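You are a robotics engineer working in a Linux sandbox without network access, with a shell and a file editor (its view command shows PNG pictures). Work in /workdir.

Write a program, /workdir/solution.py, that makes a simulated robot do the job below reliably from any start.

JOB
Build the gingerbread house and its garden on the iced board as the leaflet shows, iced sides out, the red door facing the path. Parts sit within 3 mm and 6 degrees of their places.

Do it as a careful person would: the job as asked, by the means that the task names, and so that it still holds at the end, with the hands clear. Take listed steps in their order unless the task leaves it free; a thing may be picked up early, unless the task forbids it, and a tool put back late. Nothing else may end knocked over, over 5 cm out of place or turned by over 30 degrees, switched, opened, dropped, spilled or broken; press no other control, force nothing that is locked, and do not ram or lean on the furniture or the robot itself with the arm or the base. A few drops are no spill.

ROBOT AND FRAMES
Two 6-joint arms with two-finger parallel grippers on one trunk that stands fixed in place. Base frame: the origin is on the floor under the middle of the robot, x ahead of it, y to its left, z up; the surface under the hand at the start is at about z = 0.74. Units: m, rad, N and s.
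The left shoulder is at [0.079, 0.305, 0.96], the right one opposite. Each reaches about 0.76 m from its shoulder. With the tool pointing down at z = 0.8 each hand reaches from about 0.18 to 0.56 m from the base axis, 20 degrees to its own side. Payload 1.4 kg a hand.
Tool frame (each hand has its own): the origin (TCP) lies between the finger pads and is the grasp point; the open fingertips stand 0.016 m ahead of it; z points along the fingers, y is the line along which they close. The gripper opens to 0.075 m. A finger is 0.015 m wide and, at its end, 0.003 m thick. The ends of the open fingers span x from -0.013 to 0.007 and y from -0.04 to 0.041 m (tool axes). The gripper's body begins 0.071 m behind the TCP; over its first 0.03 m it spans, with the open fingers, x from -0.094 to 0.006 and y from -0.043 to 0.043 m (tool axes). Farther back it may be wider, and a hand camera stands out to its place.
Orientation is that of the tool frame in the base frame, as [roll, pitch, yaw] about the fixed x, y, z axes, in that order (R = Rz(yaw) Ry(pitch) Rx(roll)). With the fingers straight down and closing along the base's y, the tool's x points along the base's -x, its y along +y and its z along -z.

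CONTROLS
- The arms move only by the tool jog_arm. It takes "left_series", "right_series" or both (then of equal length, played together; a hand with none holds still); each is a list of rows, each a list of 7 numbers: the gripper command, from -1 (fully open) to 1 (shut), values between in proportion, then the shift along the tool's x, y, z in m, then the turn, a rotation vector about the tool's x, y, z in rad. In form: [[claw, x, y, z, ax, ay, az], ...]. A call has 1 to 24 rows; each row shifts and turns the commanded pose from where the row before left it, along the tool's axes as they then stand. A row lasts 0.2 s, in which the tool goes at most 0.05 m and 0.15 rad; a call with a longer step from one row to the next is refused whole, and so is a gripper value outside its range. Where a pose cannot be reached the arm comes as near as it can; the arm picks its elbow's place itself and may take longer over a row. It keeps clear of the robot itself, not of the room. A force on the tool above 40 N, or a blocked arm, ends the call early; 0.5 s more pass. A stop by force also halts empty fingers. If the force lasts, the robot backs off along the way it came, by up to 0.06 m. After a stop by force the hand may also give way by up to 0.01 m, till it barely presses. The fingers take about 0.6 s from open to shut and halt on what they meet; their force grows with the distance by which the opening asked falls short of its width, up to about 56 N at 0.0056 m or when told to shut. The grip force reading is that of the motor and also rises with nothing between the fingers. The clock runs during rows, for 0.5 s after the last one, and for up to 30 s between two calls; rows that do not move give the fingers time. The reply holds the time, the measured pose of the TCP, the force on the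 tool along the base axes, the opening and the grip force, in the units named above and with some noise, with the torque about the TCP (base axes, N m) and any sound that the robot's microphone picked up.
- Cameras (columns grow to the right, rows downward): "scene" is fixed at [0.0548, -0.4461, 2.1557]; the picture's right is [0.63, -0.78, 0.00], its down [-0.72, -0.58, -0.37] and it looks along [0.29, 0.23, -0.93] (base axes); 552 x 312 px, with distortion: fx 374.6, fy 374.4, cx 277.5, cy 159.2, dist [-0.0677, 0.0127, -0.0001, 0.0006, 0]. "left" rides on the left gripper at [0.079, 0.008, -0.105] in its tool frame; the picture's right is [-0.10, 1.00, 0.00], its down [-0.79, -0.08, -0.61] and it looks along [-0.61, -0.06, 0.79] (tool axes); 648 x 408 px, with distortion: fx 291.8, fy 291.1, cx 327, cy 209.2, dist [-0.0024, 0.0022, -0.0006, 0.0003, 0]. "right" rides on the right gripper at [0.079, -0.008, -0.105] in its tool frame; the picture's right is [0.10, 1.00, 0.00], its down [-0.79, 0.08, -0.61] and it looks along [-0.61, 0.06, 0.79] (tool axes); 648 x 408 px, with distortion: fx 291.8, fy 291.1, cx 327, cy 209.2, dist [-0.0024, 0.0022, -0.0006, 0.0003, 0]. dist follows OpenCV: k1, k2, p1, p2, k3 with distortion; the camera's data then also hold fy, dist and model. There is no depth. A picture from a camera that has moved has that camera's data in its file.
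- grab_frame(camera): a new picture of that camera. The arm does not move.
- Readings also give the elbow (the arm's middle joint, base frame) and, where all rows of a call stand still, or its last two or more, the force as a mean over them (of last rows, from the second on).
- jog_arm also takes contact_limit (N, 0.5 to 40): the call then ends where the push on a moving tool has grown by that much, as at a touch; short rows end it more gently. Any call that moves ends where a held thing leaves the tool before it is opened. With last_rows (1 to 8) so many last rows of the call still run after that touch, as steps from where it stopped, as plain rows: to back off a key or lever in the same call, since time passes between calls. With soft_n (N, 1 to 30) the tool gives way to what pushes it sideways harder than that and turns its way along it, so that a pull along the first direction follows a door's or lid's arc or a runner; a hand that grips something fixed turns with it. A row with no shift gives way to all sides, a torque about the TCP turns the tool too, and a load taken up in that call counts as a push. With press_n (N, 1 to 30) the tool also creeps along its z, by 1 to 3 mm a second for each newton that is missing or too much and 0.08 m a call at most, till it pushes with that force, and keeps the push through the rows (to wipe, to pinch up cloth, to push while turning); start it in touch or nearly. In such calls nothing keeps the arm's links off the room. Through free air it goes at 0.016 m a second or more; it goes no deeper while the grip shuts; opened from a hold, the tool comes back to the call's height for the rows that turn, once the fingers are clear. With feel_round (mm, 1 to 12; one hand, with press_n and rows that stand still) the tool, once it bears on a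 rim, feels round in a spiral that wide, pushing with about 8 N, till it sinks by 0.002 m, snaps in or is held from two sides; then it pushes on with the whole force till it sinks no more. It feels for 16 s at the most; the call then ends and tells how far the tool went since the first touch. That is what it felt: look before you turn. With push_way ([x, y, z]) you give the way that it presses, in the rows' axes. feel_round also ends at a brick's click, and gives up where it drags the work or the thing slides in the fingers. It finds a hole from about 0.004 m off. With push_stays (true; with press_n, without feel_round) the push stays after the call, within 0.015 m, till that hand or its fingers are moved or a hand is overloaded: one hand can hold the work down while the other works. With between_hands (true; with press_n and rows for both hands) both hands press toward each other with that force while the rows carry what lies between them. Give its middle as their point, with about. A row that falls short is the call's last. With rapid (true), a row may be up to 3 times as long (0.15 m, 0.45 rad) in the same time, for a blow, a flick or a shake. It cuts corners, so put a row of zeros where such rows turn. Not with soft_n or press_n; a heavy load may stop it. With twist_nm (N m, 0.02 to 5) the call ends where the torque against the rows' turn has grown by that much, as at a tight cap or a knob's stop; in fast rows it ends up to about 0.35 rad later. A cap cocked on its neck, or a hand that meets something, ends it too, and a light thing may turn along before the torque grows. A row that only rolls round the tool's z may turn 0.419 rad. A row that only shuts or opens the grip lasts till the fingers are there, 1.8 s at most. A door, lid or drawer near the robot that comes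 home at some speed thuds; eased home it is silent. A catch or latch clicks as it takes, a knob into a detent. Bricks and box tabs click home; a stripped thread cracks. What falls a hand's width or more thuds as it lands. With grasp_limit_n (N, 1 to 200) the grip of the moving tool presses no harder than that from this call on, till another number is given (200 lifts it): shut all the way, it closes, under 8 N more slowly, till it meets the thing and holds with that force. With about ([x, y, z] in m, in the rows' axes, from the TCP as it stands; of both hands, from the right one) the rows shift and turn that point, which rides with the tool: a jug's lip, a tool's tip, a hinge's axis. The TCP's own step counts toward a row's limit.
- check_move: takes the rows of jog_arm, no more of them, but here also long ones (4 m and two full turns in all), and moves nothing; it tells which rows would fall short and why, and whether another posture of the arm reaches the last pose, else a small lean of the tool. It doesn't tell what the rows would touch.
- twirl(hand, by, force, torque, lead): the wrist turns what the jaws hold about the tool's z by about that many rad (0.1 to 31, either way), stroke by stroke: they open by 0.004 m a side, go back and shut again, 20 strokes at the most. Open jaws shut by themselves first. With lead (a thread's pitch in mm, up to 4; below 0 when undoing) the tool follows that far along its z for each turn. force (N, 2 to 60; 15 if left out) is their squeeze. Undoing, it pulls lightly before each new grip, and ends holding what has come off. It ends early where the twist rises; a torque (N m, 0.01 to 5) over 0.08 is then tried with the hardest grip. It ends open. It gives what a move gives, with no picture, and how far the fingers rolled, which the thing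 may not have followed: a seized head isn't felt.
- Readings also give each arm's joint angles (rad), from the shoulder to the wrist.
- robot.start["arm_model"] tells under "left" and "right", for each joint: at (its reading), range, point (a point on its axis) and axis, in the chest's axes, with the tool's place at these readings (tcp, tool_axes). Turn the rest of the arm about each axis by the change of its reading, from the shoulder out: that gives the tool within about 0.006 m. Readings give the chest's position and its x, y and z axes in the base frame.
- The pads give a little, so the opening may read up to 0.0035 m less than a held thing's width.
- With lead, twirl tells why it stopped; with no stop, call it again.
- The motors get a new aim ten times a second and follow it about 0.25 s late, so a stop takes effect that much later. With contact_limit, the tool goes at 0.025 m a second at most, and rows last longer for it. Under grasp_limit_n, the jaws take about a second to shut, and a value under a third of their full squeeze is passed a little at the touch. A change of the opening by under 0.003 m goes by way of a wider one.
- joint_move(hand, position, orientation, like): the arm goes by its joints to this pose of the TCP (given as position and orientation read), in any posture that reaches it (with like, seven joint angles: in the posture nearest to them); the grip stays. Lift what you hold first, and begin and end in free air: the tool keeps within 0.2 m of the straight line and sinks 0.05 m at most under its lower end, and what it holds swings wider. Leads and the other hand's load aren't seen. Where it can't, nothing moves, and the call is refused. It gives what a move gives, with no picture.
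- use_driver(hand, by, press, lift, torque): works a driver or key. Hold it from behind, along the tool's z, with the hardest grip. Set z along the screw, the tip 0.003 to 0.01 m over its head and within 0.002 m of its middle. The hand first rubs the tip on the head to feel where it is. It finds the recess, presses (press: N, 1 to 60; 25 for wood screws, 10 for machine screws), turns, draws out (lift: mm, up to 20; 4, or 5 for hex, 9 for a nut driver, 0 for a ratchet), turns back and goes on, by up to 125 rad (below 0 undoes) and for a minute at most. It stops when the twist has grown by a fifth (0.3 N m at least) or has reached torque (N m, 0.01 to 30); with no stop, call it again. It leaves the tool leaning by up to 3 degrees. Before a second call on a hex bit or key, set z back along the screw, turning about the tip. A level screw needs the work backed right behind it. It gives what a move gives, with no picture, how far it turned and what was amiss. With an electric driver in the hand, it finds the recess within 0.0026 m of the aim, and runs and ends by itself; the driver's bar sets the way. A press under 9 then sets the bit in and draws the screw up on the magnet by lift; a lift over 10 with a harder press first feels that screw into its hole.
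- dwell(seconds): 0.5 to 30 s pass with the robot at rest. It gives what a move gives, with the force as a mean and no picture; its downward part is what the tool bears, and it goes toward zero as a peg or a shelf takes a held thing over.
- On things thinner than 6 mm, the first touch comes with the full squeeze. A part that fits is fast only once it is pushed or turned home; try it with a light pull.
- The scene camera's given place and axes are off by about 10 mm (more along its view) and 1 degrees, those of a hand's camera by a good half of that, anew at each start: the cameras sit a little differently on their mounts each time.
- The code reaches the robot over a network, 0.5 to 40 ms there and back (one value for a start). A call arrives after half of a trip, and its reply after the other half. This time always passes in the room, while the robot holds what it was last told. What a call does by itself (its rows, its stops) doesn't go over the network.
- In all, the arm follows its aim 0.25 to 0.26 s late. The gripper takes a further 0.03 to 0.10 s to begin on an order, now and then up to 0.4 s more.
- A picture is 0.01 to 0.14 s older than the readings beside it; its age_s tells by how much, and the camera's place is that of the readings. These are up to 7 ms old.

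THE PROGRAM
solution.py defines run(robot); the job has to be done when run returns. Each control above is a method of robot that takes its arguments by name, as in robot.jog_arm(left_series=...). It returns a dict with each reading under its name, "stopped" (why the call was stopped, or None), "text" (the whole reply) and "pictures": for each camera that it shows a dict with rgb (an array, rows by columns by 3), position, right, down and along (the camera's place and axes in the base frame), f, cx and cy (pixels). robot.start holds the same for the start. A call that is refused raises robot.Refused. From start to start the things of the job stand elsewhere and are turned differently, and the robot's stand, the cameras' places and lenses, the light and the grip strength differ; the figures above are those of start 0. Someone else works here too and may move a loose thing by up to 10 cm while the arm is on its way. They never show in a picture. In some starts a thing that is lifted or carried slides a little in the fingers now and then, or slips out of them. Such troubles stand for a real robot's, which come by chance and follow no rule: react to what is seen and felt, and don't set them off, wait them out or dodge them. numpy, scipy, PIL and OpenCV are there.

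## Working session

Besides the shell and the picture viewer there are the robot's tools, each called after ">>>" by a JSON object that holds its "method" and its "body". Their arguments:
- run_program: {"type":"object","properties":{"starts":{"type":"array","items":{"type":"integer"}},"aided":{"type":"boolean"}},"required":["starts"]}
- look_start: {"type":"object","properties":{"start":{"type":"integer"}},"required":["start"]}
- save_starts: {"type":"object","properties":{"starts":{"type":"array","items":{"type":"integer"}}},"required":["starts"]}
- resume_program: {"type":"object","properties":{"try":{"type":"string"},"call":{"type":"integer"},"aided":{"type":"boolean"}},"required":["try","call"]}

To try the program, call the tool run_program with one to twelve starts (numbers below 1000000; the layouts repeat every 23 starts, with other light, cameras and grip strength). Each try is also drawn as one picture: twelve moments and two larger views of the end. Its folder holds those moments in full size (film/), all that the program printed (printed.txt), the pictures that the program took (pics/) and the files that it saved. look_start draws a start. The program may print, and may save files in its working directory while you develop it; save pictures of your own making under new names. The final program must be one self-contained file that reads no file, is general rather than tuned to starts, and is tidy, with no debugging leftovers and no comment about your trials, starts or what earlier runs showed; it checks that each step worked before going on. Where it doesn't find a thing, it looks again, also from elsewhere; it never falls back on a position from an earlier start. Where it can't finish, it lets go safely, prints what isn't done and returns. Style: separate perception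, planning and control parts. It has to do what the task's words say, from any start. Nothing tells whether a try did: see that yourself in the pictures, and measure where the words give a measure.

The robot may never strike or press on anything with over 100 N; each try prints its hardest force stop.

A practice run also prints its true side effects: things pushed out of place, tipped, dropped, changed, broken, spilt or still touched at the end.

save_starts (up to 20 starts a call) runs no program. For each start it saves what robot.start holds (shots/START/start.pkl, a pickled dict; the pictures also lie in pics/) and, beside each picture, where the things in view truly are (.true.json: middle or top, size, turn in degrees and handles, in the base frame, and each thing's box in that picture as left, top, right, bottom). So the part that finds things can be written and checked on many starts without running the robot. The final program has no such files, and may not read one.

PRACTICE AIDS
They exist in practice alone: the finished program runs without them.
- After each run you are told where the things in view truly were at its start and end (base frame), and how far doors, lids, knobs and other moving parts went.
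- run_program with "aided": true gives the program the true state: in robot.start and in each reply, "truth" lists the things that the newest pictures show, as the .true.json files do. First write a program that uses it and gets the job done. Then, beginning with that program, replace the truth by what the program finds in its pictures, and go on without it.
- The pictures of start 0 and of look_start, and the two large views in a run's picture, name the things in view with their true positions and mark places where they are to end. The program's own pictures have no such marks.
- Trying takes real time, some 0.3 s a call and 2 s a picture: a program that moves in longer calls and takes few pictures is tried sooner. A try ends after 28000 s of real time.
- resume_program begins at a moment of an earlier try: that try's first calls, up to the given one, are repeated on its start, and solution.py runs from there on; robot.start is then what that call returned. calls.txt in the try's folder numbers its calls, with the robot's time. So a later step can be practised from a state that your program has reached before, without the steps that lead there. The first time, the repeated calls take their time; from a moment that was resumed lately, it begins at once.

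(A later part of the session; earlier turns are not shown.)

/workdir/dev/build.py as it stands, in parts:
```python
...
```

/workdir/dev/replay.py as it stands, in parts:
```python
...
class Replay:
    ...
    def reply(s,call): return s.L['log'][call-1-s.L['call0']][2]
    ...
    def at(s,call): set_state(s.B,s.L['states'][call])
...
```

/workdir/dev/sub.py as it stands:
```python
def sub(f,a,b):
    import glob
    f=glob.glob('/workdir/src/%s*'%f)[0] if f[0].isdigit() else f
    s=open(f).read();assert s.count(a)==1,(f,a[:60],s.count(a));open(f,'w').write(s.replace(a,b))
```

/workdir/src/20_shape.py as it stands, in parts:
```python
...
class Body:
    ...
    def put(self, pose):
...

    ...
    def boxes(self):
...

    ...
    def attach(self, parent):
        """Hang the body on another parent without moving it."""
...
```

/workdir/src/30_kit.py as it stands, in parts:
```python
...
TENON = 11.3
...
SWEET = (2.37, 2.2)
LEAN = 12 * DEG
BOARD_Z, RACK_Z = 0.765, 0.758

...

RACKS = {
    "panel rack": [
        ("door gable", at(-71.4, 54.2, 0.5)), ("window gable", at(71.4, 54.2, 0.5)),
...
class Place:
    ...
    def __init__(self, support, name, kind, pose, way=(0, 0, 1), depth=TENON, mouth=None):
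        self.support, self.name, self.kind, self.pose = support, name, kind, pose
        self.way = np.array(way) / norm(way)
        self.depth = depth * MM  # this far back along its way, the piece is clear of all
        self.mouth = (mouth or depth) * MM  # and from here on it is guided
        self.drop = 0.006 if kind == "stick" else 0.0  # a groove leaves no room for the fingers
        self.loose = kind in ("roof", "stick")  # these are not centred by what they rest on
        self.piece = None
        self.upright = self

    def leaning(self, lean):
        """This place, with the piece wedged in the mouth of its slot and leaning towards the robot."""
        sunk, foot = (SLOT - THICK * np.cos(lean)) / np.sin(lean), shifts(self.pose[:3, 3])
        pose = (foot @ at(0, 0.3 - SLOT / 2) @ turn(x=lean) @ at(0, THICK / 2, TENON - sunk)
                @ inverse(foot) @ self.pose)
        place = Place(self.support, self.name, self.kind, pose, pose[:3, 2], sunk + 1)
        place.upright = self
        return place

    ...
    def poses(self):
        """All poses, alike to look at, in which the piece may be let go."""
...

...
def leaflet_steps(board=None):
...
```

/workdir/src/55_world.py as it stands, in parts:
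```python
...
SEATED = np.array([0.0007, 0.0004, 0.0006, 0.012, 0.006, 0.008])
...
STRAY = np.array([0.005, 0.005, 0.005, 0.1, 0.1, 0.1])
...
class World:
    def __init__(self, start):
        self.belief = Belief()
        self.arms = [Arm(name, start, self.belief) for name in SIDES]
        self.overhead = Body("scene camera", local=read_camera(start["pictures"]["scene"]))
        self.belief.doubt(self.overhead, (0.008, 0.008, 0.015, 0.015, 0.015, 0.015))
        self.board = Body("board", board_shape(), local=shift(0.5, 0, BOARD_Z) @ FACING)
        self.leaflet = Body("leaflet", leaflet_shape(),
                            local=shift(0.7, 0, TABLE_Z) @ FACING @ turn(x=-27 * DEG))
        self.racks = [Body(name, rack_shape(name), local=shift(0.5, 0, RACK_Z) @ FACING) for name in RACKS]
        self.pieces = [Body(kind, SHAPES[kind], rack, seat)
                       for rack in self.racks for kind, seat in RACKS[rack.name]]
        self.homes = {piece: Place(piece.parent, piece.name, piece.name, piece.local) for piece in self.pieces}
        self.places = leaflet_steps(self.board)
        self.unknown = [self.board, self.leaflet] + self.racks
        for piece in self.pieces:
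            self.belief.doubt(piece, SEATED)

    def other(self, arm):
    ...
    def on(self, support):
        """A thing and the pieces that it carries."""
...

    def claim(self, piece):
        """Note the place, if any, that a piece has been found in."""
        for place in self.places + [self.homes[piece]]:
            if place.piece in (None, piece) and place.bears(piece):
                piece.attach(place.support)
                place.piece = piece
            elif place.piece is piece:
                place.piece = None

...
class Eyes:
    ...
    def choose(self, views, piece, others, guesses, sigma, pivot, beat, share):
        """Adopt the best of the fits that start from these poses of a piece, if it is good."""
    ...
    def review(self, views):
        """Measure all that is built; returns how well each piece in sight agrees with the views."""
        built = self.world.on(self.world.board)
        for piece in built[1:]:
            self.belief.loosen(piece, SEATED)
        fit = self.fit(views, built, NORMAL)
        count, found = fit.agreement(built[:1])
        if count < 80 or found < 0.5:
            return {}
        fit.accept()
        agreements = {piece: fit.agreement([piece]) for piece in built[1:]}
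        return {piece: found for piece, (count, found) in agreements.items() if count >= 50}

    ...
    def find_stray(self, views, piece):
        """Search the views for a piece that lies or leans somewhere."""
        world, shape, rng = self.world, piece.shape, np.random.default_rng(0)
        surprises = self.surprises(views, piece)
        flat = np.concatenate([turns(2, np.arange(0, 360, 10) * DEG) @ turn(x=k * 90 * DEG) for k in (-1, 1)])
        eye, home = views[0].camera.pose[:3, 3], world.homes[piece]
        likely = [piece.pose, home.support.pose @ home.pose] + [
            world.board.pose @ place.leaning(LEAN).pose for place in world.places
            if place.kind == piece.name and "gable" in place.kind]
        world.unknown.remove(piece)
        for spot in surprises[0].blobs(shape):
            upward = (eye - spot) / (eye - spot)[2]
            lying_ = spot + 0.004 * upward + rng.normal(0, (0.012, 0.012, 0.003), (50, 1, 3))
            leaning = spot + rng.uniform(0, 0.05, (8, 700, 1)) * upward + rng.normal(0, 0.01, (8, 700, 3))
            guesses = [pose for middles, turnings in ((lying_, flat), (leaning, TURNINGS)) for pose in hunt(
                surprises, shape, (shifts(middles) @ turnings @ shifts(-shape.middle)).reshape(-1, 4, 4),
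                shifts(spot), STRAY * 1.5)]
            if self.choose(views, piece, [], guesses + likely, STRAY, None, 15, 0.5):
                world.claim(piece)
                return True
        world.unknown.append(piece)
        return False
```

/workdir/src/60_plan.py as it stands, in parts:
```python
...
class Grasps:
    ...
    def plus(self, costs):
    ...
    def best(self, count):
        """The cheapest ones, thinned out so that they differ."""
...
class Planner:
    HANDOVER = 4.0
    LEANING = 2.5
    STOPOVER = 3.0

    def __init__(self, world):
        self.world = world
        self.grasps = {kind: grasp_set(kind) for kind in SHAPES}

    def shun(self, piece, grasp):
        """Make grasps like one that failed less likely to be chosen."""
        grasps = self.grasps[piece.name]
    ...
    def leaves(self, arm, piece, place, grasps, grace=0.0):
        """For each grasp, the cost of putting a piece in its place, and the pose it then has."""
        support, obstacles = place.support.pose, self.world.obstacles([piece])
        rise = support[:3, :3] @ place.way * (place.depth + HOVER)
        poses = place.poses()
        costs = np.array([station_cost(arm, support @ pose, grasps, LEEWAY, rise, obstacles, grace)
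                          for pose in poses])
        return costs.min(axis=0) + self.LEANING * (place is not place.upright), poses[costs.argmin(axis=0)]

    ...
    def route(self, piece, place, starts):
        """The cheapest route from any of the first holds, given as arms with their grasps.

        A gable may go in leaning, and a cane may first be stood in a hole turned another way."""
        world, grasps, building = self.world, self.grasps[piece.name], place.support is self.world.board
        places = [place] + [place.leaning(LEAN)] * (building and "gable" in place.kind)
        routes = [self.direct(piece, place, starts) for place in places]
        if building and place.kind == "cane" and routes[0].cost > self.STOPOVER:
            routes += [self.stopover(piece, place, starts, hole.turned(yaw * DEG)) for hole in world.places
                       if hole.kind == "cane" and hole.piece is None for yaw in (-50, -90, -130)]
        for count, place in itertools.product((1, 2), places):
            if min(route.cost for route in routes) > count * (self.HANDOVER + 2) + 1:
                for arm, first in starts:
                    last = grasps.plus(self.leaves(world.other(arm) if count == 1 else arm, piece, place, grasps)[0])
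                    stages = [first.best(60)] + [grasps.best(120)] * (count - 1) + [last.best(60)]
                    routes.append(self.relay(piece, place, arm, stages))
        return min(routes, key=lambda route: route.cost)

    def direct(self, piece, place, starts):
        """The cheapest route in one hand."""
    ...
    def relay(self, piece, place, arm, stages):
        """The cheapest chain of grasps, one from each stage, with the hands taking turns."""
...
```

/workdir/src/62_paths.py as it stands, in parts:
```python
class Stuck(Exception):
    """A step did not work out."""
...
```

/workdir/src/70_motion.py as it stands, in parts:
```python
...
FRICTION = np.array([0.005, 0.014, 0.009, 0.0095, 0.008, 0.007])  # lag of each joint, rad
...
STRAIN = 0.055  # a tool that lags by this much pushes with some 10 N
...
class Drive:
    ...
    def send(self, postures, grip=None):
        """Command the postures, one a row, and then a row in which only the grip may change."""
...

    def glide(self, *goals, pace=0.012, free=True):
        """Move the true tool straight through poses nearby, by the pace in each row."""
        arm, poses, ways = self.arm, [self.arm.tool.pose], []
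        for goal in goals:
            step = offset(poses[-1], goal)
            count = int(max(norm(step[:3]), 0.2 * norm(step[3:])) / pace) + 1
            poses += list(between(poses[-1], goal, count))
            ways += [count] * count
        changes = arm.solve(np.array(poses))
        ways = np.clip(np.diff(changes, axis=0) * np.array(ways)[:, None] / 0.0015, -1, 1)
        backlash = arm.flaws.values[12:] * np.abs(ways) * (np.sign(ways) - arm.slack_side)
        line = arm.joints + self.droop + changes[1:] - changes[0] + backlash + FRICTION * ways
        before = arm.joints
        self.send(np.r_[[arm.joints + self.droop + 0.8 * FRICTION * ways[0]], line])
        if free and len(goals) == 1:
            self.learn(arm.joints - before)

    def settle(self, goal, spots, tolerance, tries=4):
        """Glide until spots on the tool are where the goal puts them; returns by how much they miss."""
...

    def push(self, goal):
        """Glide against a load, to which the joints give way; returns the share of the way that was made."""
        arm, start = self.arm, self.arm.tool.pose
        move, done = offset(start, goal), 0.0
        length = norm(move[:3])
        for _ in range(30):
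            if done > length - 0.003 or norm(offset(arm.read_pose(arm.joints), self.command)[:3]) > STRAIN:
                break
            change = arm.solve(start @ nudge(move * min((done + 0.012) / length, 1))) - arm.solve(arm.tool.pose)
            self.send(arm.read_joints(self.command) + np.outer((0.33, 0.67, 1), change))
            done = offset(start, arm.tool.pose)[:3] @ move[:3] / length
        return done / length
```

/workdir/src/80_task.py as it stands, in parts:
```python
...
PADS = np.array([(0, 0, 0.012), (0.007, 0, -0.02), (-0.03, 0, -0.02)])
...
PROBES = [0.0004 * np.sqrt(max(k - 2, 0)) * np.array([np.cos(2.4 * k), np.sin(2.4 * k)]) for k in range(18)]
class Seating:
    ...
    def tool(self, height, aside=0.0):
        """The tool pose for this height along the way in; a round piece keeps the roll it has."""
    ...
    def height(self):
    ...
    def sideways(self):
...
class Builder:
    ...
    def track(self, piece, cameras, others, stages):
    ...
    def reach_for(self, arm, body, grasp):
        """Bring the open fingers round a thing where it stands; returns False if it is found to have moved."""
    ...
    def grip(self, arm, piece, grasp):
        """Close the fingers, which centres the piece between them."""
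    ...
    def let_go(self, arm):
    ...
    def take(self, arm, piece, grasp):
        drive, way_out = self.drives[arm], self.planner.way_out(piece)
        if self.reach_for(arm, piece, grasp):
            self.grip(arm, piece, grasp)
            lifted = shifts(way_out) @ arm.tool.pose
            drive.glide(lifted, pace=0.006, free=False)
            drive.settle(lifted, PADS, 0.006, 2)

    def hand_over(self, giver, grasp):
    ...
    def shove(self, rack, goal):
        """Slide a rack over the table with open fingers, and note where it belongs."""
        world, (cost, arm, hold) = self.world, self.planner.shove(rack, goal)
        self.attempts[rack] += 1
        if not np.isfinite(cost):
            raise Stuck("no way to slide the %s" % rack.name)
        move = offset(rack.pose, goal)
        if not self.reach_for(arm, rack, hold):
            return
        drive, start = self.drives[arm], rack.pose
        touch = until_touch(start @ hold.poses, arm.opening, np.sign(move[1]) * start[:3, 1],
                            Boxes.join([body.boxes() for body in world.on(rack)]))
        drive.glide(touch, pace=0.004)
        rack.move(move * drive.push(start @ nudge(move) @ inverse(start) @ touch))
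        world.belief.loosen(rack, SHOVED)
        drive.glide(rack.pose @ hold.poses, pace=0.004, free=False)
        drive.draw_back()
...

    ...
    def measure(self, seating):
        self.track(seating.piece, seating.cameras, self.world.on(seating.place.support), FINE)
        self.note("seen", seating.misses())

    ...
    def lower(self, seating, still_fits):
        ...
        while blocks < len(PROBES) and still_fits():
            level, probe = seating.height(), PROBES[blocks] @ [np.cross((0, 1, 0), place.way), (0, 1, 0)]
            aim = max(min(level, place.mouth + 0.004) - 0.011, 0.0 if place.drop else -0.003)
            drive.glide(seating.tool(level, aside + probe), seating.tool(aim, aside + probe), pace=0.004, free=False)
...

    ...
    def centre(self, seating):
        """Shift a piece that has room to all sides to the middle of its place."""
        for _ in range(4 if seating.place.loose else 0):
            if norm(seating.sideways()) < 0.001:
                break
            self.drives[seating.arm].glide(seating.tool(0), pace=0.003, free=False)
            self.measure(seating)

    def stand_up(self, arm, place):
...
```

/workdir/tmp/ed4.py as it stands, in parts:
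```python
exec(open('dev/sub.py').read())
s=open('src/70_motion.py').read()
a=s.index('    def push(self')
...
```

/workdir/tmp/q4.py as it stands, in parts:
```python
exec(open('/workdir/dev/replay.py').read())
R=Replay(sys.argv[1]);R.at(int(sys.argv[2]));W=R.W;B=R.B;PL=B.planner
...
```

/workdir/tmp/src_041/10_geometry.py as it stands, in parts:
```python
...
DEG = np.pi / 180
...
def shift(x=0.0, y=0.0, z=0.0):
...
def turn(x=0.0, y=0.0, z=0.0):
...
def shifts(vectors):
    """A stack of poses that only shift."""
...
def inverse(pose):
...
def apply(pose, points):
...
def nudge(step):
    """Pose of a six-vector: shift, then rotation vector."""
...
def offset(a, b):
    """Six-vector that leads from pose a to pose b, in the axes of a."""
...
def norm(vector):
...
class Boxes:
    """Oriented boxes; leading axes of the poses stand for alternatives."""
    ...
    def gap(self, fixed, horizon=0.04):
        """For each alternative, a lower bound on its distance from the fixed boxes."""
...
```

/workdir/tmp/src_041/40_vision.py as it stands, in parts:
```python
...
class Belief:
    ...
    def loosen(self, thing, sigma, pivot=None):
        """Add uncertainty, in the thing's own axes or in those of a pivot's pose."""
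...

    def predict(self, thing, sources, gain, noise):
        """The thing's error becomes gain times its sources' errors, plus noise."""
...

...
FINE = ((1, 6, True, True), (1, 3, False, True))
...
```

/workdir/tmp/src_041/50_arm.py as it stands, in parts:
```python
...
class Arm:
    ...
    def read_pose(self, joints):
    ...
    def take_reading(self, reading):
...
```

```bash
cd /workdir; cat > tmp/ed5.py <<'E'
exec(open('dev/sub.py').read())
s=open('src/70_motion.py').read()
a=s.index('    def push(self')
s=s[:a]+'''    def push(self, goal, stride):
        """Glide in strides against a load that the joints give way to; returns the share of the way made."""
        arm, start = self.arm, self.arm.tool.pose
        move, done = offset(start, goal), 0.0
        length = norm(move[:3])
        for _ in range(int(length / stride) + 10):
            if done > length - 0.002 or norm(offset(arm.read_pose(arm.joints), self.command)[:3]) > STRAIN:
                break
            self.press_on(start @ nudge(move * min((done + stride) / length, 1)))
            done = offset(start, arm.tool.pose)[:3] @ move[:3] / length
        return done / length

    def press_on(self, goal):
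        """Glide on, keeping up the force that the joints already bear beyond their friction."""
        lag = self.lag()
        self.glide(goal, pace=0.004, free=False, load=lag - np.clip(lag, -FRICTION, FRICTION))
'''
open('src/70_motion.py','w').write(s)
sub('70','''pace=0.012, free=True):''','''pace=0.012, free=True, load=0.0):''')
sub('70','''        line = arm.joints + self.droop + changes[1:] - changes[0] + backlash + FRICTION * ways
        before = arm.joints
        self.send(np.r_[[arm.joints + self.droop + 0.8 * FRICTION * ways[0]], line])
''','''        before, rest = arm.joints, arm.joints + self.droop + load
        self.send(rest + np.r_[0.8 * FRICTION * ways[:1], changes[1:] - changes[0] + backlash + FRICTION * ways])
''')
sub('80','''inverse(start) @ touch))''','''inverse(start) @ touch, 0.012))''')
sub('80','''        drive, way_out = self.drives[arm], self.planner.way_out(piece)
        if self.reach_for(arm, piece, grasp):
            self.grip(arm, piece, grasp)
            lifted = shifts(way_out) @ arm.tool.pose
            drive.glide(lifted, pace=0.006, free=False)
            drive.settle(lifted, PADS, 0.006, 2)
''','''        """Draw a piece out of where it stands; if it sticks, leave it there for another try."""
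        world, drive, way_out = self.world, self.drives[arm], self.planner.way_out(piece)
        if not self.reach_for(arm, piece, grasp):
            return
        support, world.stands[piece], gripped = piece.parent, piece.pose, arm.tool.pose
        self.grip(arm, piece, grasp)
        if drive.push(shifts(way_out * 0.015 / norm(way_out)) @ gripped, 0.007) < 0.7:
            drive.glide(gripped, pace=0.004, free=False)
            piece.attach(support)
            piece.put(world.stands[piece])
            self.let_go(arm)
            raise Stuck("the %s sticks" % piece.name)
        lifted = shifts(way_out) @ gripped
        drive.glide(lifted, pace=0.006, free=False)
        drive.settle(lifted, PADS, 0.006, 2)
''')
sub('55','''        self.places = leaflet_steps(self.board)
''','''        self.stands = {}  # where each piece was last taken from
        self.places = leaflet_steps(self.board)
''')
sub('55','''        likely = [piece.pose, home.support.pose @ home.pose] + [
            world.board.pose @ place.leaning(LEAN).pose for place in world.places
            if place.kind == piece.name and "gable" in place.kind]
        world.unknown.remove(piece)
''','''        likely = [piece.pose, home.support.pose @ home.pose, world.stands.get(piece, piece.pose)] + [
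            world.board.pose @ way.pose for place in world.places
            if place.kind == piece.name and place.piece is None for way in place.ways_in()[:2]]
        world.unknown.remove(piece)
        if self.choose(views, piece, [], likely, STRAY, None, 15, 0.7):
            world.claim(piece)
            return True
''')
sub('30','''LEAN = 12 * DEG
''','')
sub('30','''        self.upright = self

''','''        self.upright, self.lean = self, 0.0

    def ways_in(self):
        """A gable that the hand cannot hold upright over its slot may go in leaning."""
        leans = (12, 15, 18) if "gable" in self.kind and self.support.name == "board" else ()
        return [self] + [self.leaning(lean * DEG) for lean in leans]

''')
sub('30','''        place.upright = self
''','''        place.upright, place.lean = self, lean
''')
sub('60','''        A gable may go in leaning, and a cane may first be stood in a hole turned another way."""
        world, grasps, building = self.world, self.grasps[piece.name], place.support is self.world.board
        places = [place] + [place.leaning(LEAN)] * (building and "gable" in place.kind)
        routes = [self.direct(piece, place, starts) for place in places]
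        if building and place.kind''','''        A cane may first be stood in a hole turned another way, and be taken up again from there."""
        world, grasps, places = self.world, self.grasps[piece.name], place.ways_in()
        routes = [self.direct(piece, way, starts) for way in places]
        if place.support is world.board and place.kind''')
sub('60','''self.LEANING * (place is not place.upright)''','''self.LEANING * place.lean ** 2''')
sub('60','''    LEANING = 2.5
''','''    LEANING = 45.0
''')
sub('60','''        for count, place in itertools.product((1, 2), places):
            if min(route.cost for route in routes) > count * (self.HANDOVER + 2) + 1:
                for arm, first in starts:
                    last = grasps.plus(self.leaves(world.other(arm) if count == 1 else arm, piece, place, grasps)[0])
                    stages = [first.best(60)] + [grasps.best(120)] * (count - 1) + [last.best(60)]
                    routes.append(self.relay(piece, place, arm, stages))
''','''        for count, way, (arm, first) in itertools.product((1, 2), places, starts):
            least = min(route.cost for route in routes) - count * (self.HANDOVER + 1) - first.costs.min()
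            if least > 0:
                last = grasps.plus(self.leaves(world.other(arm) if count == 1 else arm, piece, way, grasps)[0])
                if last.costs.min() < least:
                    stages = [first.best(60)] + [grasps.best(120)] * (count - 1) + [last.best(60)]
                    routes.append(self.relay(piece, way, arm, stages))
''')
sub('60','''            least = min(route.cost for route in routes) - count * (self.HANDOVER + 1) - first.costs.min()
            if least > 0:
''','''            least = min(*(route.cost for route in routes), 200) - count * (self.HANDOVER + 1) - first.costs.min()
            if least > 0:
''')
# sway of the house
sub('40','''    def predict(self, thing''','''    def loosen_together(self, steps):
        """Add the uncertainty that all these things have made their steps at once."""
        rows, step = self.rows(steps), np.concatenate(list(steps.values()))
        self.covariance[np.ix_(rows, rows)] += np.outer(step, step)

    def predict(self, thing''')
sub('55','''    def claim(self, piece):''','''    def sway(self, angle=0.012):
        """The house has been touched: its gables may have tipped in their slots, taking the rest along."""
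        steps = {}
        for place in self.places:
            if place.piece is not None and place.kind in HOUSE:
                foot, pose = shifts(place.pose[:3, 3] - (0, 0, 0.005)), place.piece.local
                move = shift(y=angle * place.hold) if place.hold else foot @ turn(x=-angle) @ inverse(foot)
                steps[place.piece] = offset(pose, move @ pose)
        if steps:
            self.belief.loosen_together(steps)

    def swayed(self, place):
        """How far from the robot the gables now are, beyond where they belong, where they hold this place's piece."""
        spot, gables = (0, 0, place.hold), [other for other in self.places[:2] if other.piece and place.hold]
        return sum((apply(gable.piece.local, spot) - apply(gable.pose, spot))[1] for gable in gables) / 2

    def claim(self, piece):''')
sub('30','''        self.piece = None
        self.upright''','''        self.hold = HOUSE.get(kind, 0.0) * (depth != TENON or way != (0, 0, 1))
        self.piece = None
        self.upright''')
sub('30','''        self.hold = HOUSE.get(kind, 0.0) * (depth != TENON or way != (0, 0, 1))
''','')
sub('30','''RACKS = {
''','''HOUSE = {  # the height at which the gables hold each part of the house
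    "door gable": 0.0, "window gable": 0.0, "wall": 0.03, "roof": 0.09, "stick": 0.09}

RACKS = {
''')
sub('55','''shift(y=angle * place.hold) if place.hold else foot''','''shift(y=angle * height) if height else foot''')
sub('55','''                foot, pose = shifts(place.pose[:3, 3] - (0, 0, 0.005)), place.piece.local
''','''                height, foot, pose = HOUSE[place.kind], shifts(place.pose[:3, 3] - (0, 0, 0.005)), place.piece.local
''')
sub('55','''        """How far from the robot the gables now are, beyond where they belong, where they hold this place's piece."""
        spot, gables = (0, 0, place.hold), [other for other in self.places[:2] if other.piece and place.hold]
        return sum((apply(gable.piece.local, spot) - apply(gable.pose, spot))[1] for gable in gables) / 2
''','''        """By how much the gables have tipped away from the robot, where a wall or a roof is to meet them."""
        if place.kind not in ("wall", "roof") or place.support is not self.board:
            return 0.0
        spot = (0, 0, HOUSE[place.kind])
        return sum((apply(gable.piece.local, spot) - apply(gable.pose, spot))[1]
                   for gable in self.places if "gable" in gable.kind and gable.piece) / 2
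''')
sub('55','''        for piece in built[1:]:
            self.belief.loosen(piece, SEATED)
''','''        self.world.sway(0.02)
        for piece in built[1:]:
            self.belief.loosen(piece, SEATED)
''')
sub('80','''        self.track(seating.piece, seating.cameras, self.world.on(seating.place.support), FINE)
''','''        if seating.place.kind in HOUSE:
            self.world.sway()
        self.track(seating.piece, seating.cameras, self.world.on(seating.place.support), FINE)
''')
sub('80','''            level, probe = seating.height(), PROBES[blocks] @ [np.cross((0, 1, 0), place.way), (0, 1, 0)]
''','''            level = seating.height()
            probe = (PROBES[blocks] + (0, self.world.swayed(place))) @ [np.cross((0, 1, 0), place.way), (0, 1, 0)]
''')
sub('80','''        for _ in range(4 if seating.place.loose else 0):
            if norm(seating.sideways()) < 0.001:
                break
            self.drives[seating.arm].glide(seating.tool(0), pace=0.003, free=False)
            self.measure(seating)
''','''        drive = self.drives[seating.arm]
        for step in range(5 if seating.place.loose else 0):
            if norm(seating.sideways()) < 0.001:
                break
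            if step:
                drive.press_on(seating.tool(seating.height()))
            else:
                drive.glide(seating.tool(0), pace=0.003, free=False)
            self.measure(seating)
''')
E
python3 tmp/ed5.py && python3 dev/build.py x1; cat > tmp/q5.py <<'E'
exec(open('/workdir/dev/replay.py').read())
R=Replay(sys.argv[1]);W=R.W
for c in map(int,sys.argv[2:]):
    R.at(max(k for k in R.L['states'] if k<=c))
    for a in W.arms: a.take_reading(R.reply(c))
    l,r=W.arms;A,Bx=l.boxes(load=False),r.boxes(load=False)
    G=np.array([[float(Boxes(A.poses[i:i+1],A.halves[i:i+1]).gap(Boxes(Bx.poses[j:j+1],Bx.halves[j:j+1]),0.15)) for j in range(7)] for i in range(7)])
    i,j=np.unravel_index(G.argmin(),G.shape);N='upper fore wrist palm motor stalk cam'.split()
    print(c,N[i],N[j],'%.0f'%(G.min()*1e3),'all %.0f'%(A.gap(Bx,.15)*1e3),[x for x in R.reply(c)['text'].split('\n') if 'reach' in x][:1])
E
python3 tmp/q5.py 048_start67 433 436 439 441 | cut -c1-220; grep -l "meet the other" runs/04*/notes.txt;  grep -v '^REJ' runs/048_start49/notes.txt | cut -c1-230 | awk '/right roof/{f=1} f' | head -24
```

```text
3048 lines
433 wrist upper 55 all 55 ['left hand out of reach, approached as far as the arm can: row 6 (row 6: the arm would meet the other arm; short by 0.021 m and 0.0 rad)']
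436 wrist upper 54 all 53 ['right hand out of reach, approached as far as the arm can: row 3 (row 3: the arm would meet the other arm; short by 0.016 m and 0.017 rad)']
439 wrist upper 53 all 53 ['right hand out of reach, approached as far as the arm can: row 1 (row 1: the arm would meet the other arm; short by 0.008 m and 0.0 rad)']
441 wrist upper 52 all 52 ['right hand out of reach, approached as far as the arm can: row 1 (row 1: the arm would meet the other arm; short by 0.019 m and 0.017 rad)']
runs/040_start21/notes.txt
runs/048_start67/notes.txt
== call 293 t=484 real=488 right roof
 > 293 shove garden rack [-18. -50.   0.   0.   0.  -0.]
 > 323 locate garden rack 
 > take 100.2 r(w11 -23,8 z+5+0-9 y+0+10+0 c1.4) l(w11 27,0 z-10+0+0 y+0-10+0 c94.5)
Trying again: the right hand does not get round the stick.
 > 337 shove garden rack [-11. -30.   0.   0.  -0.   0.]
 > 361 locate garden rack 
 > take 101.4 r(w11 -18,9 z+0+0-10 y+0-10+0 c1.3) l(w11 27,0 z-10+0+0 y+0-5-9 c95.9)
 > hand_over 101.0 l(w11 27,0 z-10+0+0 y+0-5-9 c96.7)
   TRACK FAILED    fit88 N 383l: stick 23/0.48, left finger 144/0.77, left finger 146/0.88, right finger 43/0.77, right finger 55/0.31 | left hand 0.7/2, right hand 0.8/1, stick 0.1/237
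Trying again: the stick cannot be made out in the fingers.
 > hand_over 105.1 l(w11 27,0 z-10+0+0 y+0-3+10 c100.8)
  !! call 385 STOPPED stopped in row 9 (right hand): the held thing left the tool; the commanded pose is now the measured one
  !! call 385 heard: thud
Trying again: a piece has slipped out of the fingers.
 > 385 search stick 
Trying again: no way to bring the ridge to its place.
Trying again: no way to bring the ridge to its place.
Trying again: no way to bring the ridge to its place.
Trying again: no way to bring the ridge to its place.
Trying again: no way to bring the ridge to its place.
 > 401 shove garden rack [ 14.  53.   0.   0.   0. -61.]
 > 423 locate garden rack 
== call 428 t=869 real=955 end; pictures 117
```

```bash
cd /workdir && ls && wc -l src/*.py && ls runs | tail -12
```

```text
dev
pics
runs
shots
solution.py
src
src_040
start0
tmp
   158 src/10_geometry.py
   216 src/20_shape.py
   330 src/30_kit.py
   602 src/40_vision.py
   198 src/50_arm.py
   230 src/55_world.py
   323 src/60_plan.py
   156 src/62_paths.py
   142 src/70_motion.py
   552 src/80_task.py
  2907 total
047_start25
047_start34
047_start44
047_start45
048_start24
048_start27
048_start32
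048_start35
048_start37
048_start49
048_start62
048_start67
```

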